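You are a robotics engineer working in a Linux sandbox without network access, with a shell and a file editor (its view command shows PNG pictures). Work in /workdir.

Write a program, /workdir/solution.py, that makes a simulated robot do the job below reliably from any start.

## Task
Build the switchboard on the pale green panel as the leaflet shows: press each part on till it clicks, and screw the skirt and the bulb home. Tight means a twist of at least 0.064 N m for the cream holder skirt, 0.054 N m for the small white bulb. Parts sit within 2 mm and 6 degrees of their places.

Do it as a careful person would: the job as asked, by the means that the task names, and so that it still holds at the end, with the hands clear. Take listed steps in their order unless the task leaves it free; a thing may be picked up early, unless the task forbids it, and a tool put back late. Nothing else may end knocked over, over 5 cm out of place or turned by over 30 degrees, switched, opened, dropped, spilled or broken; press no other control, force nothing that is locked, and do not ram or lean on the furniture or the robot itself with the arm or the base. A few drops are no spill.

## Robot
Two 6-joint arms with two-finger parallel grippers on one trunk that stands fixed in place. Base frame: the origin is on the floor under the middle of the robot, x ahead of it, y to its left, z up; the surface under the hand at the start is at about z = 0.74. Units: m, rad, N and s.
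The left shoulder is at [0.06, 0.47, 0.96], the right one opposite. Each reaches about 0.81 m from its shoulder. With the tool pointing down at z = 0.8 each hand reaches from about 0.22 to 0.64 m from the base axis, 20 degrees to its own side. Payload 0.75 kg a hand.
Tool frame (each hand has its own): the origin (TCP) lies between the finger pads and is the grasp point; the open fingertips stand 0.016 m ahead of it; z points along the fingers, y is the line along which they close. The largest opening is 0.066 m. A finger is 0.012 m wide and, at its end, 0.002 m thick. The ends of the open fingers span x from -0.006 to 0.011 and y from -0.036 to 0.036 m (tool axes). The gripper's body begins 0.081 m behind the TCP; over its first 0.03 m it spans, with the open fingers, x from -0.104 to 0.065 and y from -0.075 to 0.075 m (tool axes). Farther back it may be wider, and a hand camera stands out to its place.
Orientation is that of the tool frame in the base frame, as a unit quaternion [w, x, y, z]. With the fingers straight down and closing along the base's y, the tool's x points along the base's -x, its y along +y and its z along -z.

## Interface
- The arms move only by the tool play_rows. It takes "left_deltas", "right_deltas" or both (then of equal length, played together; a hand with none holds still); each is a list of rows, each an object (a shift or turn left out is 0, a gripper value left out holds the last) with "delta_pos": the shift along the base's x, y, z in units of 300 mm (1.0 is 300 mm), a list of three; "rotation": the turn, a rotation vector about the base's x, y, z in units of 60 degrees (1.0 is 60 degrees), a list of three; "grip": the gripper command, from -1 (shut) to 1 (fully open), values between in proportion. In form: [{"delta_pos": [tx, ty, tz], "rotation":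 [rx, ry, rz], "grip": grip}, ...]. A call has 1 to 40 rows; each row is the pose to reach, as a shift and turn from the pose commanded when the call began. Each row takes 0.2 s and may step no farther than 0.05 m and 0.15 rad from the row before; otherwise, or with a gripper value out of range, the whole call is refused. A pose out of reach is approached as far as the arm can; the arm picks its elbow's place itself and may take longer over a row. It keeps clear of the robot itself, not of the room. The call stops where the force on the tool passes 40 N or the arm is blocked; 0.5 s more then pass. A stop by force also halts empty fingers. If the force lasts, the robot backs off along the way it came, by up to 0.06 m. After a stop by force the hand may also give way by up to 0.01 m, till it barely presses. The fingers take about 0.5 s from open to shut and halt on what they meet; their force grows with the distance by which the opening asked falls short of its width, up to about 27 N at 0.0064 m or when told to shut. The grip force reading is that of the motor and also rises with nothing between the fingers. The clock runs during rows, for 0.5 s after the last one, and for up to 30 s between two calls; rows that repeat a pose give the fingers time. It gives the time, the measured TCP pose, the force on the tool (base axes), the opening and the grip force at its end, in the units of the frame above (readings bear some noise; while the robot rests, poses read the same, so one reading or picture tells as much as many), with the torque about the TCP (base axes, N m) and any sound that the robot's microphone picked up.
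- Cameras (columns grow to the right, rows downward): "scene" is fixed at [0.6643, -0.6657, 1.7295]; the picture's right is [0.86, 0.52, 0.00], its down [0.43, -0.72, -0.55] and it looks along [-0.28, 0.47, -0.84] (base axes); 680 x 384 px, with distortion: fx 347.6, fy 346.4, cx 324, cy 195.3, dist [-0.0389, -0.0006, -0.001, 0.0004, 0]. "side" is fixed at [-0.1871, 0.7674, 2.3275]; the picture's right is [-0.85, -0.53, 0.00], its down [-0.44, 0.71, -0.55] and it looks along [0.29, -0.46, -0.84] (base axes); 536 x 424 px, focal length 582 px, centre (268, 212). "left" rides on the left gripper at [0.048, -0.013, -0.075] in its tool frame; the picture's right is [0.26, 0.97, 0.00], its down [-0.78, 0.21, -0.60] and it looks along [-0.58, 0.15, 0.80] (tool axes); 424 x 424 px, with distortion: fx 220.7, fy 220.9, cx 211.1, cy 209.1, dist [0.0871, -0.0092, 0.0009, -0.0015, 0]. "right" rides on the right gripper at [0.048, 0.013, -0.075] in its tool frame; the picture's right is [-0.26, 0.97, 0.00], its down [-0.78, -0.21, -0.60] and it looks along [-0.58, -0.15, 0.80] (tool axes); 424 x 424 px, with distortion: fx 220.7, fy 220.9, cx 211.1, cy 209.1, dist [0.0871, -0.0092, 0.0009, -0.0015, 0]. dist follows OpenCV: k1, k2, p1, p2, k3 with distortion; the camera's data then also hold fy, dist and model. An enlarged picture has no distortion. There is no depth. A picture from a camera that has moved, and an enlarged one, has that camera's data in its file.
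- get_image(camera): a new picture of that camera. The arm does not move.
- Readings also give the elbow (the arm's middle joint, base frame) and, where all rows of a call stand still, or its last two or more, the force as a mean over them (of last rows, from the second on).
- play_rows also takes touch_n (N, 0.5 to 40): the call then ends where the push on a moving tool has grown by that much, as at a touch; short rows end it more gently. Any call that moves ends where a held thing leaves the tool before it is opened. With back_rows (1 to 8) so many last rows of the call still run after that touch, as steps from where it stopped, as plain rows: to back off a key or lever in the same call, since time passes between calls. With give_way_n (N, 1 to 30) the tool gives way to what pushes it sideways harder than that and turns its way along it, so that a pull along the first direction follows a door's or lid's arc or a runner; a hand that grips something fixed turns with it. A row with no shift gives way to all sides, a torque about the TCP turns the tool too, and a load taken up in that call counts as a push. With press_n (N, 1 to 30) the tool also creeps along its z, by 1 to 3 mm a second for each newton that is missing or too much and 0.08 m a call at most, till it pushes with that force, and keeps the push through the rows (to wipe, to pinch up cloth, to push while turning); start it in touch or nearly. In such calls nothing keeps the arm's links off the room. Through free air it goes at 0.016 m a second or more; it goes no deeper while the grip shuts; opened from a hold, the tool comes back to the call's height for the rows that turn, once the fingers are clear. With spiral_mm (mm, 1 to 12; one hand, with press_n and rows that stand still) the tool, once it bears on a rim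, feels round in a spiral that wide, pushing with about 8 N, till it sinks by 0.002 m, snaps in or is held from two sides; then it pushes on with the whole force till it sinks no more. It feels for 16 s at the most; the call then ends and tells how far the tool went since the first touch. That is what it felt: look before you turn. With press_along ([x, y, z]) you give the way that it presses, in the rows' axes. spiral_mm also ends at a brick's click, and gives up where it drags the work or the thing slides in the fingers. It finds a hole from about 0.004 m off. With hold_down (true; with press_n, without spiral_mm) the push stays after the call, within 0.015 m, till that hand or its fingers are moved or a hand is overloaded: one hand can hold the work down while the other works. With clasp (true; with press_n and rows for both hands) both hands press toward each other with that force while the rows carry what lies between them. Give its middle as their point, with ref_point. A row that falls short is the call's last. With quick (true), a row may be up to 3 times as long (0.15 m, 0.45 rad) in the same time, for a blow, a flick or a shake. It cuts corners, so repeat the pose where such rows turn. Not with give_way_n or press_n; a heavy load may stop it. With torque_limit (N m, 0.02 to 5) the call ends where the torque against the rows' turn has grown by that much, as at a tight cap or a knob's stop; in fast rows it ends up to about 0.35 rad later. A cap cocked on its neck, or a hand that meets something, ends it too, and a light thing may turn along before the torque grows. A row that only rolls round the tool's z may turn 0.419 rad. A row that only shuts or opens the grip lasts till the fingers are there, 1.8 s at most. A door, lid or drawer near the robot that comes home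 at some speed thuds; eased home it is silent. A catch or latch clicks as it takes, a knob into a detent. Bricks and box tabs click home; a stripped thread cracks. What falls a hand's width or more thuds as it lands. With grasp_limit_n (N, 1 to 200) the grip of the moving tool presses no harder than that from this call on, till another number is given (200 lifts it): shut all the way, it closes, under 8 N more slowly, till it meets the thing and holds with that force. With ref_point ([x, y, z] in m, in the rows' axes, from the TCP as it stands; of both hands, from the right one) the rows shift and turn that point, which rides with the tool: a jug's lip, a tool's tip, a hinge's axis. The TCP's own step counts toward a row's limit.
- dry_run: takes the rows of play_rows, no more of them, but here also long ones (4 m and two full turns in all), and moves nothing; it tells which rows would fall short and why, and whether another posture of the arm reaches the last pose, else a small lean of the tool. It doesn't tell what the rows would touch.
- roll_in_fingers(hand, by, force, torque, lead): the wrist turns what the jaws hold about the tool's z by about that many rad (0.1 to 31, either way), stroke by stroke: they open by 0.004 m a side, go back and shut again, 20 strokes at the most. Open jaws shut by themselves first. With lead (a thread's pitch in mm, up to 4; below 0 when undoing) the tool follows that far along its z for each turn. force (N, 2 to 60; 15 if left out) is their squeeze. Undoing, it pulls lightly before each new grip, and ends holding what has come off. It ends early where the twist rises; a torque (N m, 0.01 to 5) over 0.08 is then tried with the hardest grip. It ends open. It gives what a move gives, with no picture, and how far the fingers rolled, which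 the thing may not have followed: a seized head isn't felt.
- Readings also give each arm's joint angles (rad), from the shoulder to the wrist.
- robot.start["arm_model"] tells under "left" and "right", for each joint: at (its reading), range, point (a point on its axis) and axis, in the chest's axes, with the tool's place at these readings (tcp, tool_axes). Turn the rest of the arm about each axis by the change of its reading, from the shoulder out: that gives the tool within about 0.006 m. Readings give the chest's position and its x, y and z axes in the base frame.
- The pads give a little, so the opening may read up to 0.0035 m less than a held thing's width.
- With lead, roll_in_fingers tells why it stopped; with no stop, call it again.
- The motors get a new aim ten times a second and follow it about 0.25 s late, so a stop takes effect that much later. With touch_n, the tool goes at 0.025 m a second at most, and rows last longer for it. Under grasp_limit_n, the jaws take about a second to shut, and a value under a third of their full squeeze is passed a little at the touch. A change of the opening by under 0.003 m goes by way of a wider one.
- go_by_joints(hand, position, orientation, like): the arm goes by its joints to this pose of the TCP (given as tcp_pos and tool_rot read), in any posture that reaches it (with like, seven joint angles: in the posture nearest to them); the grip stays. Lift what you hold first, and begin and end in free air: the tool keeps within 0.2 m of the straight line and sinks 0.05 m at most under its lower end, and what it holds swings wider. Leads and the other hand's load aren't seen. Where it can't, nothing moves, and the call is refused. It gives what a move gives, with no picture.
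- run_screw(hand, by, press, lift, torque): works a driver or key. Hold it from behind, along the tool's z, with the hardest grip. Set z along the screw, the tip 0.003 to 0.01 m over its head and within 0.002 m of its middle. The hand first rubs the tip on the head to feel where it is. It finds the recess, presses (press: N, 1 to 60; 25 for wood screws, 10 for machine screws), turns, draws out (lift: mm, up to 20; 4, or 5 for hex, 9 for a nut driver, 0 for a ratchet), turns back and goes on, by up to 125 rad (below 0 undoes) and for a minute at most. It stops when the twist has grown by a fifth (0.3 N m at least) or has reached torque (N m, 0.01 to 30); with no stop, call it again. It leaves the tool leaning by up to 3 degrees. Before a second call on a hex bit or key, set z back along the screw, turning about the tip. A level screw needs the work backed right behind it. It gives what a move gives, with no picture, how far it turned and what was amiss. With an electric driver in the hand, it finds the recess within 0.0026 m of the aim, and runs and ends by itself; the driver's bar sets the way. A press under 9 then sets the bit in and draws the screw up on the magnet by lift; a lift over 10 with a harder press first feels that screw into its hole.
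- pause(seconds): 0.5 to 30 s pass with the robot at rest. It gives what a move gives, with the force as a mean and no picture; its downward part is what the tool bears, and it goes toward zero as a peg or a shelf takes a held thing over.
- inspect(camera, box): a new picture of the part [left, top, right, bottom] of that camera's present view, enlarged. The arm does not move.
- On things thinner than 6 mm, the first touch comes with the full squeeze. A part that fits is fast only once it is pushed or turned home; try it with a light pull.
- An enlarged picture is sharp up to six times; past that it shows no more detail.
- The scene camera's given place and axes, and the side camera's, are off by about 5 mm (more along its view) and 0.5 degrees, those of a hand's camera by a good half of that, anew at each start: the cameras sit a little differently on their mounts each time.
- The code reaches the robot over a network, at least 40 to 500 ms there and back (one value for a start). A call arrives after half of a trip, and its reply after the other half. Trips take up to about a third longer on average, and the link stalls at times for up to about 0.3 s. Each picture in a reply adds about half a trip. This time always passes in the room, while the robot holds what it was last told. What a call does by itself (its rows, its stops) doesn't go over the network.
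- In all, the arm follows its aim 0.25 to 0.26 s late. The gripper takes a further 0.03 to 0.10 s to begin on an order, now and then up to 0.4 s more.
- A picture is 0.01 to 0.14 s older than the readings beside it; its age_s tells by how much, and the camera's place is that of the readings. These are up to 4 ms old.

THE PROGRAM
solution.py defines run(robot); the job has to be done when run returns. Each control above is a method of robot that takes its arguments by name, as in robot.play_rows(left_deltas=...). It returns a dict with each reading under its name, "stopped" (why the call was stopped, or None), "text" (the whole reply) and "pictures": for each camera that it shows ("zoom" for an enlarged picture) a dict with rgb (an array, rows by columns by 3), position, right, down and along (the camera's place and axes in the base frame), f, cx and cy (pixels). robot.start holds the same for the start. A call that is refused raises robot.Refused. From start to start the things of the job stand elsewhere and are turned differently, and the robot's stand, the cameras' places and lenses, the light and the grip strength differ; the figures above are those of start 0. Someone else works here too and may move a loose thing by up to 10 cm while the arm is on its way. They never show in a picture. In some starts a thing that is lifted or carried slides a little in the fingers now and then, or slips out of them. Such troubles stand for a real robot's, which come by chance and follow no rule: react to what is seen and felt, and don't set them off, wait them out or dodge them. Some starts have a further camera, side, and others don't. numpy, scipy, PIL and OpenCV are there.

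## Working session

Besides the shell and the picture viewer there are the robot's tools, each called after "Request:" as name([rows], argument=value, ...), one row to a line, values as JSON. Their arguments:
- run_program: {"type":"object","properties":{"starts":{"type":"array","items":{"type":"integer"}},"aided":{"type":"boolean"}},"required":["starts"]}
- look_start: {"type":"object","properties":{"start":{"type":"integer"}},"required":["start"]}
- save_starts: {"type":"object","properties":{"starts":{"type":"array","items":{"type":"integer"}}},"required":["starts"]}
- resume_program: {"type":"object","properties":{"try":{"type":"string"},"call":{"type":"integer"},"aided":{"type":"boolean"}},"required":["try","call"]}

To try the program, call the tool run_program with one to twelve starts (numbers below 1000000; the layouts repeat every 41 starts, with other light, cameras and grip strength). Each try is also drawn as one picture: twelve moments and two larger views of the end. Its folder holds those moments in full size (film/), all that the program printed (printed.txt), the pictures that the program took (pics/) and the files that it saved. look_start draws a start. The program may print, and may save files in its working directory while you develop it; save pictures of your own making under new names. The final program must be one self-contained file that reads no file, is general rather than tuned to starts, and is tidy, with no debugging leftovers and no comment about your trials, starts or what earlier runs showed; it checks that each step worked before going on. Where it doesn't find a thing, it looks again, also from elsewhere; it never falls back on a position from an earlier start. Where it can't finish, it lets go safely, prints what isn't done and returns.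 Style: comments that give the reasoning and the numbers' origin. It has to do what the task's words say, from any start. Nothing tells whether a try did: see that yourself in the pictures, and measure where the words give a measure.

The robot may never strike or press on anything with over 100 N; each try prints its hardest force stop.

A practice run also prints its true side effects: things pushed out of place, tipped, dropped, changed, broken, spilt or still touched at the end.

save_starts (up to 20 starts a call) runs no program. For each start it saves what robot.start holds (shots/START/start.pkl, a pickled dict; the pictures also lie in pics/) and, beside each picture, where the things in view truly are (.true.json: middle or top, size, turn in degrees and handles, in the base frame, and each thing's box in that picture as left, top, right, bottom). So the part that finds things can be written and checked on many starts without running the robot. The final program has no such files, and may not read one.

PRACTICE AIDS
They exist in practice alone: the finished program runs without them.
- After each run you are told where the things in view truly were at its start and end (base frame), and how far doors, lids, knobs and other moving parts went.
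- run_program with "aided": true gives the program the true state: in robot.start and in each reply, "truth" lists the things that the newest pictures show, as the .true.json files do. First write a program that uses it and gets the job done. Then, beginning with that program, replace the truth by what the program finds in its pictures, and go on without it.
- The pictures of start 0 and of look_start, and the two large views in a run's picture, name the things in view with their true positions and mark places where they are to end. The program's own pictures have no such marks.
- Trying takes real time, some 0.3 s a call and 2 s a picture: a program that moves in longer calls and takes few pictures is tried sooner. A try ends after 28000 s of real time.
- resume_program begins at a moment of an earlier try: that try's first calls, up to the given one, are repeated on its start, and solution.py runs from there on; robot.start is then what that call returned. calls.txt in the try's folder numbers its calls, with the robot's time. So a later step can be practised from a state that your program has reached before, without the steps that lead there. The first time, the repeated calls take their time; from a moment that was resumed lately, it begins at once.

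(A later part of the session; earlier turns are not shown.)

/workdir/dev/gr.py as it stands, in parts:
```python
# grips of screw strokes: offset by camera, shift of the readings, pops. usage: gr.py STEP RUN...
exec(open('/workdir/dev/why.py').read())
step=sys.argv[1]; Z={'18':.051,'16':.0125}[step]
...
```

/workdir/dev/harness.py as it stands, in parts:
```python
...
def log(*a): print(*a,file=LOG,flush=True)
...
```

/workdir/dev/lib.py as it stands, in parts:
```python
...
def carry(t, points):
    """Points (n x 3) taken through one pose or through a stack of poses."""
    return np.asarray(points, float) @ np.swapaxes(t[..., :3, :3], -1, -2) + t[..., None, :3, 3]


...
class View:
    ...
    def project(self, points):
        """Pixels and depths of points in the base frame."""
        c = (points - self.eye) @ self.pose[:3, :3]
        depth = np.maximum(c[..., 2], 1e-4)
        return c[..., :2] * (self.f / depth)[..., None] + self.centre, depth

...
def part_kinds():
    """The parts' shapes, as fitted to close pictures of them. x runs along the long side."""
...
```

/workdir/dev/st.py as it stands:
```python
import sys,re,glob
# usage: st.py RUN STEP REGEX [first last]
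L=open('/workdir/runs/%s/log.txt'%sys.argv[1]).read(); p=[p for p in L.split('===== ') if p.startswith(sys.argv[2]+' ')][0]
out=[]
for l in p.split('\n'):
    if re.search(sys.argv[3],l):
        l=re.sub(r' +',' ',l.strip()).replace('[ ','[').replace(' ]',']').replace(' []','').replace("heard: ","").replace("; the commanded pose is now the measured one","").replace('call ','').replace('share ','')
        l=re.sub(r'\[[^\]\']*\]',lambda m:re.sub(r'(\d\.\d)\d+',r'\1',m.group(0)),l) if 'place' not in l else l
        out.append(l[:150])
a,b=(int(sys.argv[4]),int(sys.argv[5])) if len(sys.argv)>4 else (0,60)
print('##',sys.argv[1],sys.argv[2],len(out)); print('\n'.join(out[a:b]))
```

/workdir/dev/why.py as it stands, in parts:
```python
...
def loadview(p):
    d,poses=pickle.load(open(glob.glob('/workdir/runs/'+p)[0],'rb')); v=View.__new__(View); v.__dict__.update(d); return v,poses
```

```bash
cd /workdir && python3 - <<'E'
import re
for r in ['025_start27','025_start23','025_start24']:
    L=open('runs/%s/log.txt'%r).read(); p=[p for p in L.split('===== ') if p.startswith('18 ')][0].split('\n')
    print('##',r); n=0
    for l in p:
        if '_seated' in l or ' stroke h' in l or 'MEND' in l:
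            n+=1
            if 28<n<52: print(l[:140])
E
```

```text
## 025_start27
  MEND 1 holder
    338_seated share 0.45 [-0.12 -0.06  0.29] [-0.42  0.42  0.04]
    340_seated share 0.70 [0.52 0.59 3.24] [ 0.9  -1.09  0.03]
   stroke h 3.2 turned 120 dz -1.5 tw 0.04>0.06 w 42.5 sq 9.0 [-16.4 -16.2   5.5] 
    342_seated share 0.77 [-0.12 -0.69  1.55] [-0.92  0.36  0.04]
  MEND 1 holder
    344_seated share 0.59 [-0.   -0.13  0.43] [-0.47 -0.03  0.03]
    346_seated share 0.72 [0.05 0.31 2.06] [ 0.46 -0.04 -0.07]
   stroke h 2.1 turned 120 dz -1.3 tw -0.06>0.14 w 42.5 sq 8.3 [-13.2 -13.1   6.1] 
    348_seated share 0.76 [-0.07 -0.76  1.07] [-0.95  0.36 -0.03]
  MEND 1 holder
    350_seated share 0.68 [-0.71 -0.37 -0.25] [-0.6   0.82  0.02]
    352_seated share 0.71 [0.27 0.65 1.44] [ 0.92 -0.53  0.  ]
   stroke h 1.4 turned 120 dz -1.1 tw -0.07>0.17 w 42.5 sq 8.3 [-14.  -14.5   6.1] 
    354_seated share 0.76 [-0.25 -0.63  1.04] [-0.82  0.6  -0.02]
  MEND 1 holder
    356_seated share 0.67 [-0.85 -0.09 -0.67] [-0.26  1.08 -0.16]
    358_seated share 0.72 [0.35 0.47 1.43] [ 0.66 -0.79 -0.02]
   stroke h 1.4 turned 120 dz -0.6 tw 0.04>0.13 w 42.3 sq 9.4 [-13.8 -14.1   4.8] 
    360_seated share 0.77 [-0.08 -0.69  0.91] [-0.9   0.43 -0.04]
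  MEND 1 holder
    362_seated share 0.67 [-0.73 -0.22 -0.63] [-0.49  0.89 -0.12]
    364_seated share 0.71 [0.35 0.56 1.4 ] [ 0.82 -0.73 -0.03]
## 025_start23
    278_seated share 0.58 [-0.09  0.23  0.97] [ 0.01 -0.15  0.08]
    280_seated share 0.64 [-0.96 -0.33  5.48] [ 0.05  0.2  -0.05]
   stroke h 5.5 turned 90 dz -1.7 tw -0.22>0.26 w 42.3 sq 8.7 [-21.3  11.2   7. ] 
    282_seated share 0.53 [-0.33 -0.04  3.56] [ 0.18  0.24 -0.24]
  MEND 1 holder
    284_seated share 0.59 [-0.04  0.25  0.97] [ 0.07 -0.13  0.02]
    286_seated share 0.68 [-1.01 -0.2   4.46] [ 0.17  0.44 -0.31]
   stroke h 4.5 turned 90 dz -2.2 tw 0.22>0.21 w 42.4 sq 8.7 [-18.6   9.1   8. ] 
    288_seated share 0.51 [-0.49 -0.07  2.59] [-0.07  0.72  0.07]
  MEND 1 holder
    290_seated share 0.60 [-0.21  0.01  0.64] [-0.31  0.42 -0.01]
    292_seated share 0.66 [-0.68 -0.26  3.61] [ 0.14 -0.06  0.06]
   stroke h 3.6 turned 90 dz -1.1 tw 0.05>0.21 w 42.5 sq 9.0 [-17.4  10.5   7.6] 
    294_seated share 0.52 [-0.3  -0.08  1.9 ] [ 0.15  0.4  -0.13]
  MEND 1 holder
    296_seated share 0.69 [0.05 0.09 0.62] [-0.34 -0.35  0.04]
    298_seated share 0.67 [-0.74 -0.09  2.64] [0.33 0.06 0.07]
   stroke h 2.6 turned 90 dz -1.6 tw 0.04>0.22 w 42.6 sq 8.2 [-19.2   9.9   8.8] 
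    300_seated share 0.50 [-0.33 -0.03  1.  ] [ 0.08  0.38 -0.09]
  MEND 1 holder
    302_seated share 0.72 [-0.12  0.26  0.63] [ 0.06 -0.03  0.07]
    304_seated share 0.68 [-0.58 -0.04  1.32] [ 0.13  0.13 -0.38]
   stroke h 1.3 turned 30 dz 0.8 tw -0.10>-0.20 w 42.5 sq 9.6 [-12.4  14.1  -2.2] STOP
## 025_start24
    287_seated share 0.61 [0.08 0.07 0.58] [ 0.28 -0.28 -0.04]
    289_seated share 0.77 [-0.18 -0.94  3.5 ] [-1.04  0.23  0.23]
   stroke h 3.5 turned 120 dz -1.5 tw 0.04>0.26 w 42.6 sq 8.8 [-13.  -16.7   6.6] 
    291_seated share 0.62 [-0.31 -0.89  2.61] [-0.76  0.59 -0.08]
  MEND 1 holder
    293_seated share 0.60 [0.1  0.09 0.4 ] [ 0.52 -0.07  0.  ]
    295_seated share 0.76 [-0.31 -1.22  2.79] [-1.1   0.52  0.22]
   stroke h 2.8 turned 120 dz -3.0 tw -0.05>0.28 w 42.2 sq 9.0 [-14.4 -18.5   5.8] 
    297_seated share 0.60 [ 0.05 -1.21  1.59] [-0.68  0.41 -0.  ]
  MEND 1 holder
    299_seated share 0.72 [-0.15 -0.18  1.07] [ 0.19 -0.22  0.01]
    301_seated share 0.76 [-0.1  -1.08  1.24] [-1.13  0.18  0.28]
   stroke h 1.2 turned 120 dz -6.1 tw -0.01>0.20 w 41.3 sq 9.1 [-14.5 -18.3   5.5] 
    303_seated share 0.62 [-0.21 -1.31  1.79] [-0.84  0.76  0.03]
  MEND 1 holder
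    305_seated share 0.66 [-0.3   0.36  0.01] [0.23 0.23 0.01]
    307_seated share 0.75 [-0.22 -1.1   1.36] [-1.11  0.42 -0.06]
   stroke h 1.4 turned 120 dz -3.2 tw 0.21>0.25 w 41.6 sq 8.8 [-13.6 -18.1   5.5] 
    309_seated share 0.61 [-0.22 -1.14  1.86] [-0.59  0.61 -0.07]
  MEND 1 holder
    311_seated share 0.61 [-0.54  0.32  0.36] [ 0.09  0.87 -0.  ]
    313_seated share 0.75 [-0.27 -1.08  1.24] [-1.14  0.53  0.21]
   stroke h 1.2 turned 120 dz -1.7 tw 0.21>0.27 w 42.5 sq 8.5 [-13.8 -17.4   6.8] 
```

```bash
cd /workdir && cp -r src old/src_ctx10
grep -n "class Thing" -A22 src/*.py | head -40; python3 dev/st.py 025_start31 9 '.' | cut -c1-170 | head -70
```

```text
src/e_room.py:101:class Thing:
src/e_room.py-102-    """A part that has been seen."""
src/e_room.py-103-
src/e_room.py-104-    def __init__(self, name, kind, pose, quality=1.0):
src/e_room.py-105-        self.name, self.kind, self.pose, self.quality = name, kind, pose, quality
src/e_room.py-106-        self.examined = self.seated = self.clicked = False
src/e_room.py-107-
src/e_room.py-108-    @property
src/e_room.py-109-    def middle(self):
src/e_room.py-110-        return carry(self.pose, self.kind.shape.middle[None])[0]
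src/e_room.py-111-
src/e_room.py-112-    @property
src/e_room.py-113-    def corners(self):
src/e_room.py-114-        return carry(self.pose, self.kind.shape.corners)
src/e_room.py-115-
src/e_room.py-116-
src/e_room.py-117-class Room:
src/e_room.py-118-    """All that is known to stand on the table."""
src/e_room.py-119-
src/e_room.py-120-    def __init__(self, panel):
src/e_room.py-121-        self.panel, self.things = panel, []
src/e_room.py-122-        # Until it has been measured, the leaflet may be this much nearer or farther to a side.
src/e_room.py-123-        self.leaflet, self.leaflet_doubt = leaflet_pose(panel), np.array([25, 45, 0]) * MM
## 025_start31 9 305
9 ('bush', 'bush 2')
121_see bush 90 q0.79 (308 168)
122_see
plan left total 21.0 pinch [-2.3 0. 10.2] lean 0 in part 90 w 14 open 25
123_lying 0.74 [-0.3 -0.4 -0.1]
at [-0.4 0.8 -0.8] [-4. 5.1 6.4]
shut 12.3
124_held 0.74 w 12.3 [-0.5 -0.8 -0.] [0.0 -0.5 -0.0]
place: direct inf via 18.4 (18.1) drop 0 [0.35 0.16 0.76] up 0.0
125_held 0.83 w 12.3 [0.1 -0.2 -0.3] [0. -0.0 0.0]
down [0.0 -0.2 0.3] [-2.9 5.2 10.]
126_see bush 90 q0.79 (351 151)
127_see
plan left total 12.8 pinch [2.3 0. 14.] lean 52 in part 38 w 14 open 25
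128_lying 0.81 [0.6 0.8 -0.5]
at [0.2 -0.1 -0.0] [-3.6 0.9 5.9]
shut 12.0
129_held 0.77 w 12.0 [-1.2 -0.0 -0.1] [0.2 0.6 0.1]
place: direct 5.8 via 7.4 (6.6) drop 0 [0.28 0. 0.74] up 1.0
130_held 0.70 w 12.0 [-0.1 -0.0 0.1] [0.2 -0.3 0.1]
131_panel 0.76 [-0.0 -0.6 -0.2] [0.1 -0.1 0.1]
near [-1.1 1.7 8.9] [0.0 -0.4 0.2] [-4.8 11.9 5.] 12.0
132_held 0.69 w 12.0 [-0.1 -0.0 0.0] [0.2 -0.6 0.1]
133_panel 0.75 [0.1 -0.6 -0.6] [0.1 -0.1 0.0]
step [-0.8 1.0 5.4] [-0.4 -0.7 -0.2] [-3.5 6. 5.3] 12.0
mouth [0.2 0.6 6.5] [-0.2 -0.5 0.4] [-2.7 8.7 -0.8] 12.0
in0 [-0.0 -0.3 3.6] [-0.1 -0.4 0.0] [-0.7 -1.8 6.3] 12.0
in0 [0.2 -0.3 3.5] [-0.1 -0.3 0.1] [-2.5 3.3 10.1] 12.0
in1 [0.5 -0.3 3.4] [-0.1 -0.1 -0.0] [-4.3 6.6 10.5] 12.0
in2 [0.6 -0.2 3.4] [-0.1 -0.1 -0.0] [-7.6 16.3 12.4] 12.0
F3 [0.1 0.1 -0.0] [0.0 -0.1 0.0] [-1.6 1.3 10.7]
F6 [0. 0.9 -1.2] [0.1 0.1 0.3] [-0.6 0.3 11.9]
F9 [-0.6 1.5 -3.7] [0.1 0.3 0.5] [-1. 0.3 14.7]
F12 [-0.5 1.4 -3.8] [0.4 0.1 0.3] [-3.6 12.1 20.5]
F15 [-0.3 1.4 -3.9] [0.3 0.0 0.2] [-2.8 6.5 23.9]
F18 [-0.2 1.5 -3.9] [0.3 0.0 0.2] [0.2 -5.1 25.6]
relaxed [-0.0 1.1 -0.4] [-0.4 -0.4 0.2] [-1.8 3.1 4.] 12.0
134_panel 0.77 [-0.1 -0.8 -0.9] [-0.0 -0.1 0.2]
135_seated 0.75 [0.2 0.0 0.1] [-0.6 0.0 0.0]
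tips [0.3 0.6 -0.9] [-4.4 12.3 5.]
F3 [0.0 0.2 -0.9] [0.0 -0.0 0.1] [1.2 -4.6 7.8]
F6 [-0.0 0.2 -1.0] [0.1 -0.0 0.2] [-2.3 8.7 11.2]
F9 [0.0 0.3 -1.1] [0.0 0.0 0.2] [0.5 1.5 14.8]
F12 [0.1 0.4 -1.1] [-0.0 -0.2 0.2] [4.9 -14.2 17.1]
F15 [0.1 0.5 -1.2] [-0.0 -0.2 0.2] [5.1 -15.5 20.7]
F18 [0.0 0.5 -1.2] [0.1 -0.1 -0.3] [-1.5 5.6 23.5]
F21 [0.2 0.6 -1.4] [0.1 -0.0 0.0] [0.6 0.3 27.]
136_panel 0.63 [-0.1 -0.0 -0.0] [0.1 0.3 -0.2]
137_seated 0.76 [0.0 0.2 -0.2] [0.4 0.7 -0.0]
at [0.1 -0.9 -0.1] [2.1 -3.8 4.4]
F3 [0.2 -0.0 -0.1] [-0.0 -0.1 -0.0] [-1. 0.6 4.8]
F6 [0.1 0.2 -0.1] [0.1 -0.0 0.0] [-4.7 7.6 10.2]
F9 [0.1 0.2 -0.1] [0.1 -0.0 0.0] [2.1 -3.7 12.5]
F12 [0.2 0.4 -0.2] [0.0 -0.0 -0.1] [10.6 -18.9 18.2]
F15 [-0.0 0.6 -0.4] [0.1 0.0 -0.1] [1.2 -3. 19.3]
F18 [-0.2 1.1 -0.7] [0.3 0.0 -0.2] [-2.9 4.4 19.2]
F21 [-1.0 2.5 -1.9] [0.7 0.0 -0.1] [0.6 -2.3 23.2]
TROUBLE Trouble the bush does not click secure>press_again
place: direct inf via 6.9 (6.6) drop 0 [0.28 0. 0.74] up 1.0
down [0.3 0.9 -2.3] [-11.1 16.8 5.4]
```

```bash
cd /workdir && cat dev/ov2.py; python3 dev/ov2.py 300 5 025_start31:119,120,121,122,123,124,125,126,135,138
```

```text
import sys; sys.path.insert(0,'/workdir/dev')
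from util import *
S=int(sys.argv[1]); n=int(sys.argv[2]); ims=[]
for a in sys.argv[3:]:
    d,pat=a.split(':')
    for p in pat.split(','):
        for f in sorted(glob.glob('/workdir/runs/%s/ov_%s*.jpg'%(d,p))):
            im=cv2.resize(cv2.imread(f)[...,::-1],(S,S),interpolation=cv2.INTER_AREA).copy(); cv2.putText(im,d.split('start')[-1]+' '+f.split('ov_')[-1][:-4],(3,14),0,.45,(255,255,0),1,cv2.LINE_AA); ims.append(im)
save('a.png',grid(ims,min(n,len(ims)))); print(len(ims))
10
```

View /workdir/view/a.png

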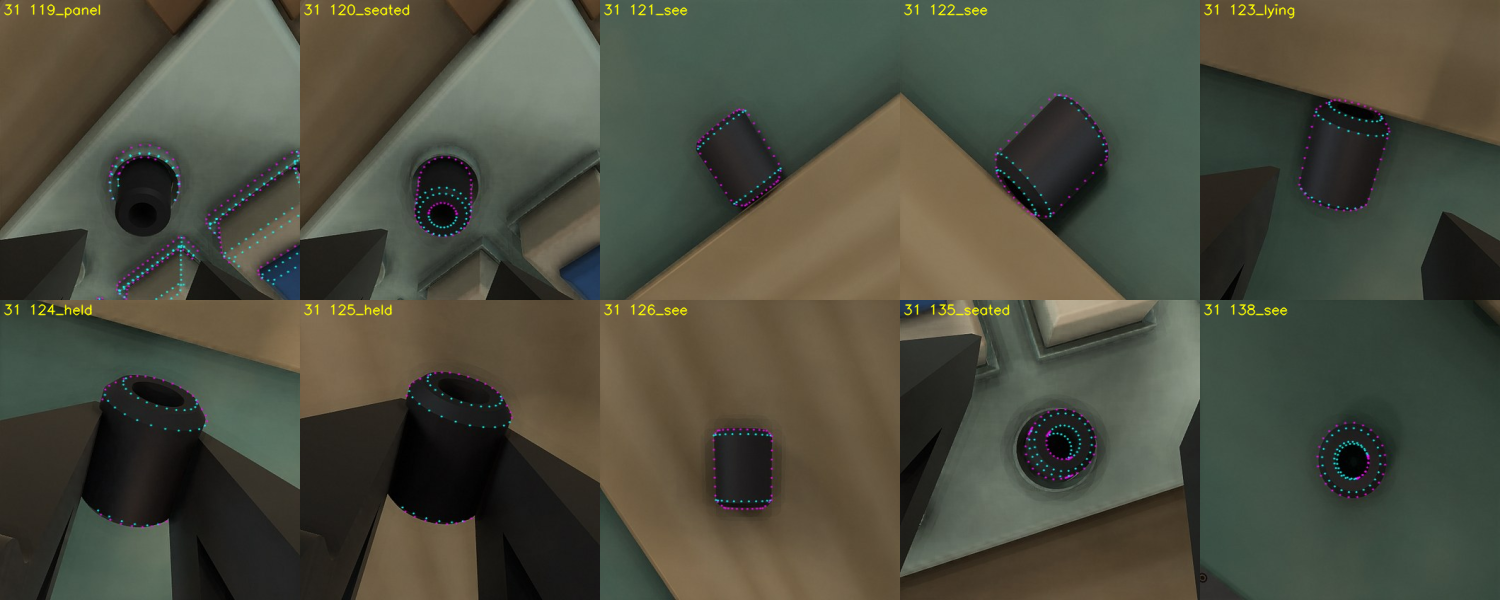

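```bash
cd /workdir && cat dev/why.py; python3 - <<'E'
exec(open('/workdir/dev/why.py').read())
import glob
ims=[]
for n in ['112','114','116','120','124','129','135','137']:
    f=glob.glob('runs/025_start31/v_%s_*.pkl'%n)[0]; v,ps=loadview(f[5:])
    k=part_kinds()['bush']; 
    if not ps: continue
    px=v.project(carry(ps[0],k.shape.corners))[0]; c=px.mean(0); h=np.ptp(px,axis=0).max()*.55
    M=np.array([[190/h,0,190-c[0]*190/h],[0,190/h,190-c[1]*190/h]])
    im=cv2.warpAffine(v.rgb,M,(380,380),flags=cv2.INTER_CUBIC); im=(255*np.clip(im/110.,0,1)**.8).astype(np.uint8); cv2.putText(im,f.split('v_')[-1][:-4],(3,14),0,.5,(255,255,0),1); ims.append(im)
cv2.imwrite('view/a.png',np.vstack([np.hstack(ims[:4]),np.hstack(ims[4:8])])[...,::-1])
E
```

```text
import sys,os,re; sys.path.insert(0,'/workdir/dev'); os.chdir('/tmp')
import glob
for _f in sorted(glob.glob('/workdir/src/*.py')): exec(compile(open(_f).read(),_f,'exec'))
exec(open('/workdir/dev/harness.py').read())
def log(*a): print(*a)
def load(p): return restore(None,'/workdir/runs/'+p)
def loadview(p):
    d,poses=pickle.load(open(glob.glob('/workdir/runs/'+p)[0],'rb')); v=View.__new__(View); v.__dict__.update(d); return v,posesTraceback (most recent call last):
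  File "<stdin>", line 5, in <module>
IndexError: list index out of range
```

```bash
cd /workdir && python3 - <<'E'
exec(open('/workdir/dev/why.py').read())
ims=[]
for n in ['112','114','116','120','124','129','135','137']:
    f=glob.glob('/workdir/runs/025_start31/v_%s_*.pkl'%n)[0]; v,ps=loadview(f[14:])
    k=part_kinds()['bush']; 
    px=v.project(carry(ps[0],k.shape.corners))[0]; c=px.mean(0); h=np.ptp(px,axis=0).max()*.55
    M=np.array([[190/h,0,190-c[0]*190/h],[0,190/h,190-c[1]*190/h]])
    im=cv2.warpAffine(v.rgb,M,(380,380),flags=cv2.INTER_CUBIC); im=(255*np.clip(im/110.,0,1)**.8).astype(np.uint8); cv2.putText(im,f.split('v_')[-1][:-4],(3,14),0,.5,(255,255,0),1); ims.append(im)
cv2.imwrite('/workdir/view/a.png',np.vstack([np.hstack(ims[:4]),np.hstack(ims[4:8])])[...,::-1])
E
grep -n "cable\|bush" -i runs/025_start31/printed.txt | head; ls runs/025_start31 | grep -v "^ov_\|^v_\|^state" | head -20
```

```text
calls.txt
film
film.png
log.txt
pics
printed.txt
solution.py
trace.txt
```

View /workdir/view/a.png

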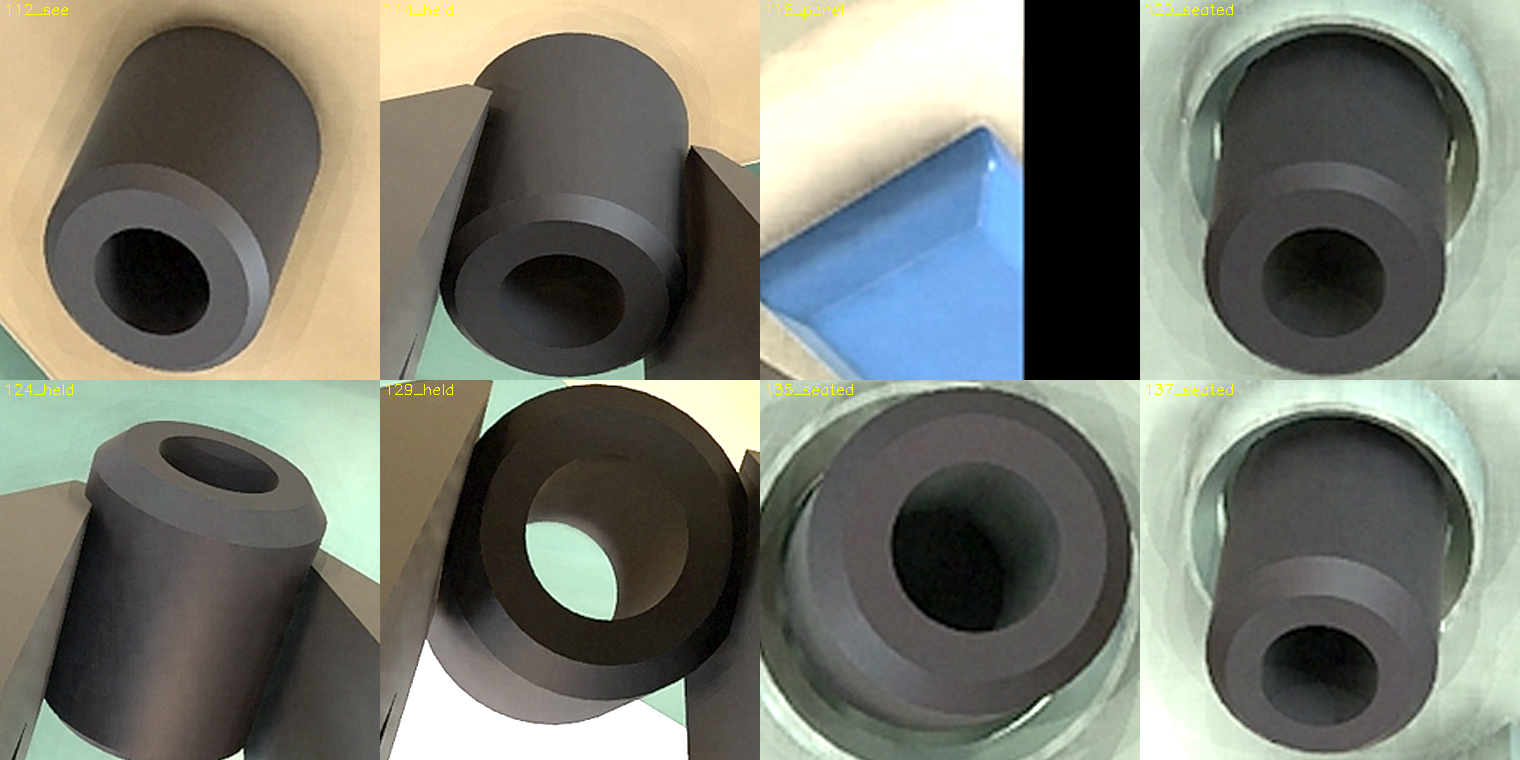

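```bash
cd /workdir && cat src/f_fit.py; sed -n 1,158p src/d_shapes.py
```

```text
# ---------------------------------------------------------------------------------------------
# Fitting a shape to the edges in pictures
# ---------------------------------------------------------------------------------------------

def slopes(view):
    """The picture's structure tensor, on a scale that gives dark things their contrast too."""
    if not hasattr(view, "tensor"):
        light = cv2.GaussianBlur(np.log(view.rgb.astype(np.float32) + 14), (0, 0), 1.1)
        gx, gy = (cv2.Sobel(light, -1, k, 1 - k) / 8 for k in (1, 0))
        view.tensor = np.dstack([(gx * gx).mean(2), (gx * gy).mean(2), (gy * gy).mean(2)])
    return view.tensor


def match_edges(shape, pose, view, blur, screens):
    """Compare the shape's outline with the picture, looking some `blur` metres to each side.

    Gives for each sample that should show: its point, the direction in which it can be told
    to move, how far the picture's edge lies that way, its weight, and how well it is found.
    """
    ids, marks = shape.outline(carry(inverse(pose), view.eye[None])[0])
    points, ways = carry(pose, shape.edge_points[ids]), shape.edge_ways[ids] @ pose[:3, :3].T
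    pixels, depth = view.project(points)
    keep = view.contains(pixels, 4) & ~hidden(points, view.eye, screens)
    if keep.sum() < 6:
        return None
    points, ways, pixels, depth = points[keep], ways[keep], pixels[keep], depth[keep]
    across = np.cross(unit(points - view.eye), ways)
    weights = marks[keep] * shape.edge_lengths[ids[keep]] * np.linalg.norm(across, axis=1)
    across = unit(across)
    run = unit(view.project(points + 1e-4 * ways)[0] - pixels)
    normal = np.c_[-run[:, 1], run[:, 0]]
    scale = ((view.project(points + 1e-4 * across)[0] - pixels) * normal).sum(1) / 1e-4
    normal, scale = normal * np.sign(scale)[:, None], np.maximum(np.abs(scale), 1)
    width = np.maximum(blur * scale, 0.8)[:, None]
    reach = int(min(2.6 * np.median(width), 60)) + 2
    steps = np.arange(-reach, reach + 1)
    line = (pixels[:, None] + steps[:, None] * normal[:, None]).astype(np.float32)
    xx, xy, yy = np.moveaxis(cv2.remap(slopes(view), line, None, cv2.INTER_LINEAR), -1, 0)
    nx, ny = normal[:, :1], normal[:, 1:]
    power = np.maximum(xx * nx * nx + 2 * xy * nx * ny + yy * ny * ny, 1e-10)
    slope = np.sqrt(power)
    before, here, after = slope[:, :-2], slope[:, 1:-1], slope[:, 2:]
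    offsets = steps[1:-1] + 0.5 * (before - after) / np.minimum(before - 2 * here + after, -1e-6)
    # An edge counts by its slope (0.015 a pixel is thrice the grain) and if it runs the right way.
    strength = ((here >= before) & (here > after)) * here ** 2 / (here ** 2 + 0.015 ** 2)
    strength *= np.minimum(power / (xx + yy + 1e-10), 1)[:, 1:-1] ** 5
    belief = strength * np.exp(-0.5 * (offsets / width) ** 2)
    found = belief.max(1)
    belief *= strength * np.sqrt(here)
    shifts = (belief * offsets).sum(1) / (belief.sum(1) + 1e-9) / scale
    return points, across, shifts, weights, found


def fit(shape, pose, views, doubt, screens=None, blurs=(2.0, 1.5, 1.0, 0.7, 0.5, 0.35, 0.3), prior=None):
    """Move a shape onto the edges in the views; gives its pose and the share of edges found.

    `doubt` is the 6 x 6 covariance (shift of the middle, turn) of the prior pose, which is the
    starting pose unless given. `screens` holds, for each view, the faces that hide things.
    """
    prior = pose if prior is None else prior
    screens = screens or [view.screens for view in views]
    stiffness, share = np.linalg.inv(doubt), 0.0
    # Each camera's own place is uncertain too, so each view may see the shape a little shifted.
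    for view in views:
        view.shift = np.zeros(3)
    for blur in np.array(blurs) * MM:
        middle = carry(pose, shape.middle[None])[0]
        astray = np.r_[middle - carry(prior, shape.middle[None])[0],
                       turn_vector(pose[:3, :3] @ prior[:3, :3].T)]
        matrix, pull, seen, due, terms = stiffness.copy(), -stiffness @ astray, 0.0, 1e-9, []
        for view, screen in zip(views, screens):
            matched = match_edges(shape, shifted(pose, view.shift), view, blur, screen)
            if matched is None:
                continue
            points, across, shifts, weights, found = matched
            seen, due = seen + weights @ found, due + weights.sum()
            rows = np.c_[across, np.cross(points - view.shift - middle, across)]
            # Each 8 mm of edge counts as one measurement, good to about the blur.
            weighted = rows.T * weights * found / (8 * MM) / (0.2 * MM + 0.6 * blur) ** 2
            own, own_pull = weighted @ rows, weighted @ (shifts + across @ view.shift)
            give = np.linalg.inv(own[:3, :3] + np.eye(3) / view.doubt ** 2)
            matrix += own - own[:, :3] @ give @ own[:3]
            pull += own_pull - own[:, :3] @ give @ own_pull[:3]
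            terms.append((view, give @ own_pull[:3], give @ own[:3]))
        step = np.linalg.solve(matrix, pull)
        for view, shift, slope in terms:
            view.shift = shift - slope @ step
        rotation = turn(step[3:])
        pose, share = frame(rotation, middle + step[:3] - rotation @ middle) @ pose, seen / due
    return pose, share
# ---------------------------------------------------------------------------------------------
# Shapes
# ---------------------------------------------------------------------------------------------

def loft(loops):
    """The flat faces (band, face, 4, 3) between loops of corners that are given in mm."""
    low, high = np.array(loops[:-1]) * MM, np.array(loops[1:]) * MM
    return np.stack([low, np.roll(low, -1, 1), np.roll(high, -1, 1), high], 2)


def sweep(rings, at=(0, 0)):
    """Flat faces through a list of rings, from the middle of the underside to that of the top.

    A ring is (radius, z) or (half length, half width, z) in mm. A word among them names the
    colour of the faces that follow. Gives corners (band, face, 4, 3), colours and roundness.
    """
    loops, colours, rounded = [], [], False
    for ring in rings:
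        if isinstance(ring, str):
            colour = ring
            continue
        rounded = len(ring) == 2
        angles = np.arange(24) * np.pi / 12
        outline = (np.c_[np.cos(angles), np.sin(angles)] * 1.004 if rounded
                   else np.array([(1, 1), (-1, 1), (-1, -1), (1, -1)]))
        loops.append(np.c_[outline * np.maximum(ring[:-1], 1e-3) + at, np.full(len(outline), ring[-1])])
        colours.append(colour)
    return loft(loops), colours[1:], rounded


def face_normals(faces):
    """Normals as long as the faces' areas."""
    return np.cross(faces[..., 2, :] - faces[..., 0, :], faces[..., 3, :] - faces[..., 1, :]) / 2


def hidden(points, eye, faces, slack=0.6 * MM):
    """Which points lie behind one of the faces, as seen from the eye."""
    corners, normals = faces - eye, face_normals(faces)
    level = (corners[:, 0] * normals).sum(1)
    corners, normals, level = corners[level < 0], normals[level < 0], level[level < 0]
    rays = (points - eye) - slack * unit(points - eye)
    behind = rays @ normals.T < level
    for k in range(4):
        behind &= rays @ np.cross(corners[:, k], corners[:, k - 1]).T >= 0
    return behind.any(1)


def spread_directions(count):
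    k = np.arange(count) + 0.5
    z, angle = 1 - 2 * k / count, k * np.pi * (3 - 5 ** 0.5)
    return np.c_[np.sqrt(1 - z * z) * np.cos(angle), np.sqrt(1 - z * z) * np.sin(angle), z]


DIRECTIONS = spread_directions(160)


class Shape:
    """A part's surface, sampled along its edges and over its faces. z is up when it is seated."""

    def __init__(self, *sweeps):
        self.rounded = sweeps[0][2]
        self.faces = np.vstack([s[0].reshape(-1, 4, 3) for s in sweeps])
        self.corners = np.unique(self.faces.reshape(-1, 3), axis=0)
        self.low, self.high = self.corners.min(0), self.corners.max(0)
        self.middle = (self.low + self.high) / 2
        self.radius = np.linalg.norm(self.corners - self.middle, axis=1).max()
        self.sweeps = sweeps
        self.sample_edges()

    def sample_edges(self):
        edges = []
        for faces, colours, rounded in self.sweeps:
            normals = unit(face_normals(faces))
            for band, k in np.ndindex(faces.shape[:2]):
                a, b, _, d = faces[band, k]
                here, beside, below = normals[band, k], normals[band, k - 1], normals[max(band - 1, 0), k]
                # How plainly an edge shows when the faces on both sides are seen: fully where
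                # the colour changes, faintly at a crease, not at all on a smooth bend.
                painted = band == 0 or colours[band] != colours[band - 1]
                edges.append((a, b, here, below, 1.0 if painted else 0.4 * (here @ below < 0.85)))
                edges.append((a, d, here, beside, 0.4 * (not rounded and here @ beside < 0.85)))
        samples = []
        for a, b, *rest in edges:
            length = np.linalg.norm(b - a)
            count = int(length / (2.2 * MM) + 0.8)
            samples += [(a + (b - a) * (k + 0.5) / count, unit(b - a), length / count, *rest)
                        for k in range(count)]
        (self.edge_points, self.edge_ways, self.edge_lengths, self.normals_a, self.normals_b,
         self.edge_marks) = map(np.array, zip(*samples))

    def sample_faces(self, count=220):
        """Spots of equal area, and how large each of them looks from each of the DIRECTIONS."""
        colours = np.concatenate([np.repeat(s[1], s[0].shape[1]) for s in self.sweeps])
        normals = face_normals(self.faces)
        areas = np.linalg.norm(normals, axis=1)
        k = np.arange(count) + 0.5
        place = np.interp(k / count * areas.sum(), np.r_[0, np.cumsum(areas)], np.arange(len(areas) + 1))
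        which, u, v = place.astype(int), place[:, None] % 1, (k[:, None] * 0.618034) % 1
        a, b, c, d = np.moveaxis(self.faces[which], 1, 0)
        # Faces narrow toward one side, so the way across is warped to keep the spots even.
        near, far = (np.linalg.norm(e, axis=1, keepdims=True) for e in (b - a, c - d))
        v = v * (near + far) / (near + np.sqrt(near ** 2 + v * (far ** 2 - near ** 2)))
        self.spots = (a + (b - a) * u) * (1 - v) + (d + (c - d) * u) * v
        self.spot_normals, self.spot_colours = unit(normals[which]), colours[which]
        self.spot_sizes = np.array([
            np.maximum(self.spot_normals @ way, 0) * ~hidden(self.spots, way, self.faces, 0.05 * MM)
            for way in DIRECTIONS]) * areas.sum() / count

    def outline(self, eye):
        """The edge samples that show from an eye in the shape's frame, and how plainly."""
        rays = eye - self.edge_points
        front_a, front_b = (rays * self.normals_a).sum(1) > 0, (rays * self.normals_b).sum(1) > 0
        marks = np.where(front_a != front_b, 1.0, self.edge_marks * front_a)
        ids = np.flatnonzero(marks)
        lifted = self.edge_points[ids] + 0.1 * MM * (self.normals_a[ids] + self.normals_b[ids])
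        ids = ids[~hidden(lifted, eye, self.faces)]
        return ids, marks[ids]


class Solid:
    """A box, or an upright cylinder, in the base frame."""

    def __init__(self, pose, low, high, rounded=False):
        low, high = np.array(low, float), np.array(high, float)
        self.pose = pose @ frame(position=(low + high) / 2)
        self.half, self.rounded = (high - low) / 2, rounded

    def distance(self, points):
        """Signed distance of each point from the surface."""
        local = np.abs(self.pose[:3, :3].T @ (points - self.pose[:3, 3]).reshape(-1, 3).T)
        if self.rounded:
            beyond = np.array([np.hypot(local[0], local[1]) - self.half[0], local[2] - self.half[2]])
        else:
            beyond = local - self.half[:, None]
        distances = np.sqrt((np.maximum(beyond, 0) ** 2).sum(0)) + np.minimum(beyond.max(0), 0)
        return distances.reshape(points.shape[:-1])


def finger_section(z):
    """A finger's edges in x and its inner and outer face beyond half the opening, in mm.

    Measured in the other hand's pictures: the fingers are wedges, and their inner faces lean
    so that the tips meet first.
    """
    heights = [-77, -60, -49, -34, 16]
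    return (np.interp(z, heights, [-22, -25, -29, -22, -2.5]),
            np.interp(z, heights, [22, 25, 28, 18, 7.5]),
            np.interp(z, heights, [6, 6, 5, 4, 0]), np.interp(z, heights, [28, 28, 27, 25, 1.5]))


def finger_faces(opening, margin=1.5):
    """Both fingers in the tool frame, grown by a margin in mm, as faces that hide things."""
    loops = []
    for z in (-60, -49, -34, 16 + margin):
        left, right, inner, outer = np.array(finger_section(z)) + margin * np.array([-1, 1, -1, 1])
        loops.append([(right, outer, z), (left, outer, z), (left, inner, z), (right, inner, z)])
    one = loft(loops).reshape(-1, 4, 3) + [0, opening / 2, 0]
    return np.vstack([one, one[:, ::-1] * [1, -1, 1]])
```

```bash
cd /workdir && cat src/f_find.py; cat dev/dims.py
```

```text
# ---------------------------------------------------------------------------------------------
# Finding parts by their colours
# ---------------------------------------------------------------------------------------------

# Colours as (log green, log red/green, log blue/green), counted from those of the board's wood,
# which takes out exposure and colour cast. Each has its middle on faces that look up, and its
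# spread: to the dark side (shade), to the bright side, and in hue.
GROUNDS = {"board": ((0, 0, 0), (0.55, 0.2, 0.05)), "table": ((-0.21, -0.4, 0.15), (0.55, 0.25, 0.06)),
           "panel": ((0.39, -0.24, 0.2), (0.5, 0.12, 0.04)), "cup": ((-0.25, 0.1, -0.05), (0.6, 0.15, 0.05))}
PAINTS = {"black": ((-0.9, -0.14, 0.25), (1.2, 0.3, 0.1)), "white": ((0.45, -0.13, 0.22), (0.5, 0.3, 0.06)),
          "grey": ((0.25, -0.16, 0.26), (0.5, 0.25, 0.06)), "cream": ((0.44, -0.1, 0.14), (0.45, 0.3, 0.05)),
          "brown": ((-0.6, 0.27, -0.05), (0.7, 0.3, 0.08)), "red": ((-0.9, 1.05, 0.12), (0.9, 0.5, 0.3)),
          "blue": ((-0.05, -0.58, 0.65), (0.6, 0.3, 0.15)), "steel": ((-0.05, -0.12, 0.22), (0.5, 0.5, 0.08)),
          "brass": ((0.2, 0.12, -0.45), (0.7, 0.4, 0.2))}
# Paints that make up one blob, and the main colours of the parts that such a blob may be.
FAMILIES = ((("black", "steel"), ("black",)), (("brown",), ("brown",)), (("red",), ("red",)),
            (("white", "grey", "cream", "blue", "brass"), ("white", "grey", "cream", "steel")))


def likeness(colours, middle, spread):
    off = colours - np.array(middle, np.float32)
    light = off[..., 0] / np.where(off[..., 0] < 0, spread[0], spread[1])
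    return np.exp(-0.5 * (light ** 2 + (off[..., 1] ** 2 + off[..., 2] ** 2) / spread[2] ** 2))


def paint_odds(view, room):
    """For each paint a half-size map: 1 where a pixel has it, -1 where not, 0 where unknown."""
    logs = np.log(cv2.resize(view.rgb.astype(np.float32), None, fx=0.5, fy=0.5,
                             interpolation=cv2.INTER_AREA) + 4)
    colours = np.dstack([logs[..., 1], logs[..., 0] - logs[..., 1], logs[..., 2] - logs[..., 1]])
    pixels = np.moveaxis(np.indices(logs.shape[:2])[::-1], 0, -1).reshape(-1, 2) * 2 + 0.5
    ground = view.on_level(pixels, BOARD_Z)
    local = carry(inverse(room.panel), ground)[:, :2]
    known = ((local > TABLE_CORNERS[0]) & (local < TABLE_CORNERS[1])).all(1)
    # The leaflet's foot is lower than the board, so the rays are followed farther.
    known &= ~hidden(view.on_level(pixels, BOARD_Z - 20 * MM), view.eye, np.vstack([view.screens, room.screens()]))
    known, near, expected = known.reshape(logs.shape[:2]), {}, np.zeros_like(colours)
    fixtures = room.fixtures()
    for name in ("table", "board", "panel"):
        flat = np.c_[ground[:, :2], np.full(len(ground), fixtures[name].pose[2, 3])]
        beyond = fixtures[name].distance(flat).reshape(known.shape)
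        expected[beyond < 0], near[name] = GROUNDS[name][0], beyond < 25 * MM
    near["cup"] = near["board"]
    # The light's own colour is what most of the ground agrees on; it may drift over the picture.
    surplus = colours - expected
    cast = np.median(surplus[known], 0) if known.any() else np.zeros(3, np.float32)
    for reach in (80, 80, 30):
        weight = (likeness(surplus - cast, (0, 0, 0), (0.25, 0.25, 0.06)) * known).astype(np.float32)
        total = cv2.blur(np.dstack([surplus * weight[..., None], weight]), (2 * reach + 1,) * 2)
        cast = (total[..., :3] + 0.02 * cast) / (total[..., 3:] + 0.02)
    colours -= cast
    bare = np.max([likeness(colours, *GROUNDS[name]) * near[name] for name in GROUNDS], 0) + 0.04
    odds = [0.6 * likeness(colours, *PAINTS[name]) for name in PAINTS]
    return np.array([(paint - bare) / (paint + bare) * known for paint in odds], np.float32)


def paint_gain(shape, poses, views):
    """For each view and pose, the area in which the picture has the shape's paints, less the rest.

    Glare can make a part look like wood in one view, so what speaks against it counts a tenth.
    """
    paints = np.array([list(PAINTS).index(colour) for colour in shape.spot_colours])
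    # Sides take on the colour of the ground, so they count half.
    trust = 0.75 + 0.25 * np.clip(2 * poses[:, 2, :3] @ shape.spot_normals.T - 1, -1, 1)
    points, gains = carry(poses, shape.spots), []
    for view in views:
        toward = ((view.eye - poses[:, :3, 3])[:, None] @ poses[:, :3, :3])[:, 0]
        sizes = shape.spot_sizes[(toward @ DIRECTIONS.T).argmax(1)]
        pixels = view.project(points)[0]
        column, row = np.moveaxis((np.clip(pixels, 0, view.size - 1) / 2).astype(int), -1, 0)
        gains.append((sizes * trust * view.odds[paints, row, column] * view.contains(pixels)).sum(1))
    return np.maximum(gains, 0.1 * np.array(gains))


def resting(shape, rotations, places, room):
    """Poses with the shape's middle over the places (x, y) and its lowest point on the floor."""
    heights = (shape.corners - shape.middle) @ rotations[:, 2].T
    middles = np.c_[places, np.zeros(len(places))]
    middles[:, 2] = room.floor(middles) - heights.min(0)
    return frame(rotations, middles - rotations @ shape.middle)


def paint_search(kind, rest, spots, views, room, rng):
    """The best pose by paint for one way of lying, with the middle near one of the spots (x, y)."""
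    count = 80 if kind.shape.rounded and rest[2, 2] ** 2 > 0.9 else 260
    # A guess is x, y, yaw, and two small tilts.
    guesses = np.c_[spots[rng.integers(len(spots), size=count)], rng.uniform(-np.pi, np.pi, count),
                    np.zeros((count, 2))]
    for spread in (1, 0.6, 0.35, 0):
        rotations = spin(2, guesses[:, 2]) @ spin(0, guesses[:, 3]) @ spin(1, guesses[:, 4]) @ rest
        poses = resting(kind.shape, rotations, guesses[:, :2], room)
        gains = paint_gain(kind.shape, poses, views).mean(0) * (1 - 0.3 * (guesses[:, 3:] ** 2).sum(1))
        best = np.argsort(-gains)[:5]
        jitter = rng.normal(size=(60, 5)) * [3 * MM, 3 * MM, 0.2, 0.15, 0.15] * spread
        guesses = np.vstack([guesses[best], np.repeat(guesses[best], 12, 0) + jitter])
    return gains[best[0]], poses[best[0]]


def lying_doubt(shift, rise, tilt, yaw):
    return np.diag([shift * MM, shift * MM, rise * MM, tilt * DEG, tilt * DEG, yaw * DEG]) ** 2


def refine(kind, pose, views, room, blurs=(2.5, 2, 1.5, 1.2, 1, 0.7, 0.5, 0.4)):
    """Fit a loose part to the edges: flat on its floor, unless a tilted pose fits plainly better."""
    shape, screens = kind.shape, [np.vstack([v.screens, room.screens()]) for v in views]
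    free, free_share = fit(shape, pose, views, lying_doubt(5, 4, 14, 15), screens, blurs)
    up = free[2, :3]
    turned = (np.array(kind.rests)[:, None] @ kind.turns[:, :3, :3])[:, :, 2].reshape(-1, 3)
    level = turned[(turned @ up).argmax()]
    if shape.rounded:
        level = np.r_[unit(up[:2]) * np.linalg.norm(level[:2]), level[2]]
    righting = unit(np.cross(level, up)) * angle_between(level, up)
    middle = carry(free, shape.middle[None])
    flat = resting(shape, (free[:3, :3] @ turn(righting))[None], middle[:, :2], room)[0]
    # Near the board's edge, the part may be on either level.
    rises = np.unique(room.floor(square(middle, 7 * MM, 7 * MM))) - room.floor(middle)
    flat, flat_share = max((fit(shape, shifted(flat, rise * UP), views, lying_doubt(5, 1.2, 0.5, 15), screens,
                                blurs[2:]) for rise in rises), key=lambda entry: entry[1])
    return (free, free_share) if free_share > flat_share + 0.04 else (flat, flat_share)


def views_on(point, views, most=3):
    """Those of the views that show the point, the most central first."""
    showing = [(np.abs(v.project(point)[0] - v.size / 2).max(), k) for k, v in enumerate(views)
               if v.shows(point[None])]
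    return [views[k] for _, k in sorted(showing)[:most]]


def identify(spots, area, names, views, room, kinds, rng):
    """The thing that best explains a blob whose pixels lie over the spots, or None."""
    def judge(name, pose):
        shape = kinds[name].shape
        pose, share = refine(kinds[name], pose, views, room)
        gains = paint_gain(shape, pose[None], views)
        purity = gains.max() / shape.spot_sizes.sum(1).mean()
        outlines = [shape.outline(carry(inverse(pose), view.eye[None])[0]) for view in views]
        detail = sum(shape.edge_lengths[ids] @ marks for ids, marks in outlines)
        # A plain side fits wherever one with a hollow does, so more edges explained count for more.
        # Most parts stand upright, which decides between poses that look alike.
        return (gains.mean() * share ** 2 * detail ** 0.5 * (1 + 0.06 * pose[2, 2]),
                Thing(name, kinds[name], pose, share * min(purity / 0.4, 1)))

    tries = []
    for name in names:
        kind = kinds[name]
        if 0.25 * area < kind.shape.spot_sizes.sum(1).max() < 9 * area:
            tries += [(*paint_search(kind, rest, spots, views, room, rng), name) for rest in kind.rests]
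    tries.sort(key=lambda entry: -entry[0])
    judged = [judge(name, pose) for gain, pose, name in tries[:7] if gain > max(0.6 * tries[0][0], 0)]
    if not judged:
        return None
    best = max(judged, key=lambda entry: entry[0])[1]
    if 0.15 < best.quality < 0.5:
        # A poor fit may be a part that lies tipped, on the board's edge or on something else.
        for tip in turn(20 * DEG * spin(2, np.arange(4) * np.pi / 2)[:, 0] @ room.panel[:3, :3].T):
            judged.append(judge(best.name, frame(tip, best.middle - tip @ best.middle) @ best.pose))
    return max(judged, key=lambda entry: entry[0])[1]


def blobs(view, paints):
    """Pixels (of the full picture) of each patch that has one of the paints."""
    odds = view.odds[[list(PAINTS).index(paint) for paint in paints]].max(0)
    mask = (cv2.GaussianBlur(odds, (0, 0), 1.2) > 0.25).astype(np.uint8)
    for contour in cv2.findContours(mask, cv2.RETR_EXTERNAL, cv2.CHAIN_APPROX_SIMPLE)[0]:
        filled = cv2.drawContours(np.zeros_like(mask), [contour], 0, 1, -1)
        yield np.argwhere(filled)[:, ::-1] * 2 + 0.5


def find_things(views, room, kinds, rng, near=None, within=np.inf):
    """The parts in the views that the room doesn't hold yet, optionally only those near a point."""
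    patches, found = [], room.loose()
    known = len(found)
    for view in views:
        view.odds = paint_odds(view, room)
        for paints, colours in FAMILIES:
            names = [name for name, kind in kinds.items() if kind.colour in colours]
            patches += [(view, pixels, names) for pixels in blobs(view, paints)]
    # A second round takes up what is left of blobs in which two parts touch.
    for view, pixels, names in sorted(patches, key=lambda patch: -len(patch[1])) * 2:
        whole = len(pixels)
        for thing in found:
            hull = cv2.convexHull(view.project(thing.corners)[0].astype(np.float32))
            cover = cv2.fillConvexPoly(np.zeros(view.size[::-1], np.uint8), hull.astype(np.int32), 1)
            cover = cv2.dilate(cover, np.ones((7, 7), np.uint8))
            pixels = pixels[cover[pixels[:, 1].astype(int), pixels[:, 0].astype(int)] == 0]
        points = view.on_level(pixels, BOARD_Z + 12 * MM)
        if near is not None:
            points = points[np.linalg.norm((points - near)[:, :2], axis=1) < within]
        if len(points) < 8:
            continue
        middle = points.mean(0)
        area = len(points) * (2 * np.linalg.norm(middle - view.eye) / view.f) ** 2
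        # The smallest part, a bush, shows 150 square mm. A found part leaves a fringe of its blob.
        if area < (60 if len(points) > 0.15 * whole else 200) * MM ** 2:
            continue
        chosen = [view] + [v for v in views_on(middle, views) if v is not view][:2]
        spots = middle + (points - middle) * rng.uniform(0, 1, (len(points), 1))
        spots = spots[:, :2] + rng.normal(size=(len(spots), 2)) * 3 * MM
        thing = identify(spots, area, names, chosen, room, kinds, rng)
        if thing and thing.quality > 0.2 and not any(overlap(thing, other) for other in found):
            found.append(thing)
    return found[known:]


def overlap(a, b):
    """Whether two things claim the same room."""
    return any(solid.distance(carry(one.pose, one.kind.shape.spots)).min() < -5 * MM
               or solid.distance(one.middle) < 0
               for one, other in ((a, b), (b, a)) for solid in other.kind.solids(other.pose))


def find_leaflet(views, panel):
    """The leaflet's pose from its edges, or None."""
    fits = [fit(LEAFLET, leaflet_pose(panel, yaw * DEG, aside * MM), views, lying_doubt(15, 2, 1.5, 5),
                blurs=(10, 8, 6, 6, 4, 3, 2, 1, 0.7))
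            for yaw in (-4.5, 0, 4.5) for aside in (-45, -22, 0, 22, 45)]
    pose, share = max(fits, key=lambda entry: entry[1])
    log('leaflet %.2f' % share, (pose - panel)[:3, 3] * 1e3)  #DEV
    return pose if share > 0.7 else None
# refit ring tables from saved run views: python3 dev/dims.py name
import sys,glob,re,pickle; sys.path.insert(0,'/workdir/dev')
from fit3 import *
import lib
def table(name):
    rec=[]; real=lib.sweep
    def sw(rings,at=(0,0)):
        out=real(rings,at); rec.append((out,rings,at)); return out
    lib.sweep=sw; K=lib.part_kinds(); lib.sweep=real
    return [next(([r if isinstance(r,str) else tuple(map(float,r)) for r in rings],at) for o,rings,at in rec if o is s) for s in K[name].shape.sweeps]
def views(name,pat,tags):
    for d in sorted(glob.glob('/workdir/runs/'+pat)):
        cur=None
        try: L=open(d+'/log.txt').read().splitlines()
        except: continue
        for l in L:
            m=re.match(r"===== (?:Step)?\((?:part=)?'([^']*)'",l)
            if m: cur=m.group(1)
            m=re.match(r'\s+(\d+_(\w+)) share ([\d.]+)',l)
            if m and cur==name and m.group(2) in tags and float(m.group(3))>.45:
                try: dd,ps=pickle.load(open(d+'/v_'+m.group(1)+'.pkl','rb'))
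                except: continue
                v=View.__new__(View); v.__dict__.update(dd); v.doubt=.05*MM; yield d.split('/')[-1]+m.group(1),v,ps[0]
if __name__=='__main__':
    name=sys.argv[1]; t=table(name); V=list(views(name,sys.argv[2],('lying','held','seated'))); V=V[::max(1,len(V)//40)]
    obs=[[[v],p] for _,v,p in V]; print(len(obs),show(t))
    t2,sh=fitdims(t,obs,its=(.4,.3,.25,.2,.2,.15,.15),sig=.15); print(show(t2),sh.mean()); s=build(t2)
    save('a.png',grid([draw(s,o[1],o[0][0],424) for o in obs[::max(1,len(obs)//6)][:6]],3))
```

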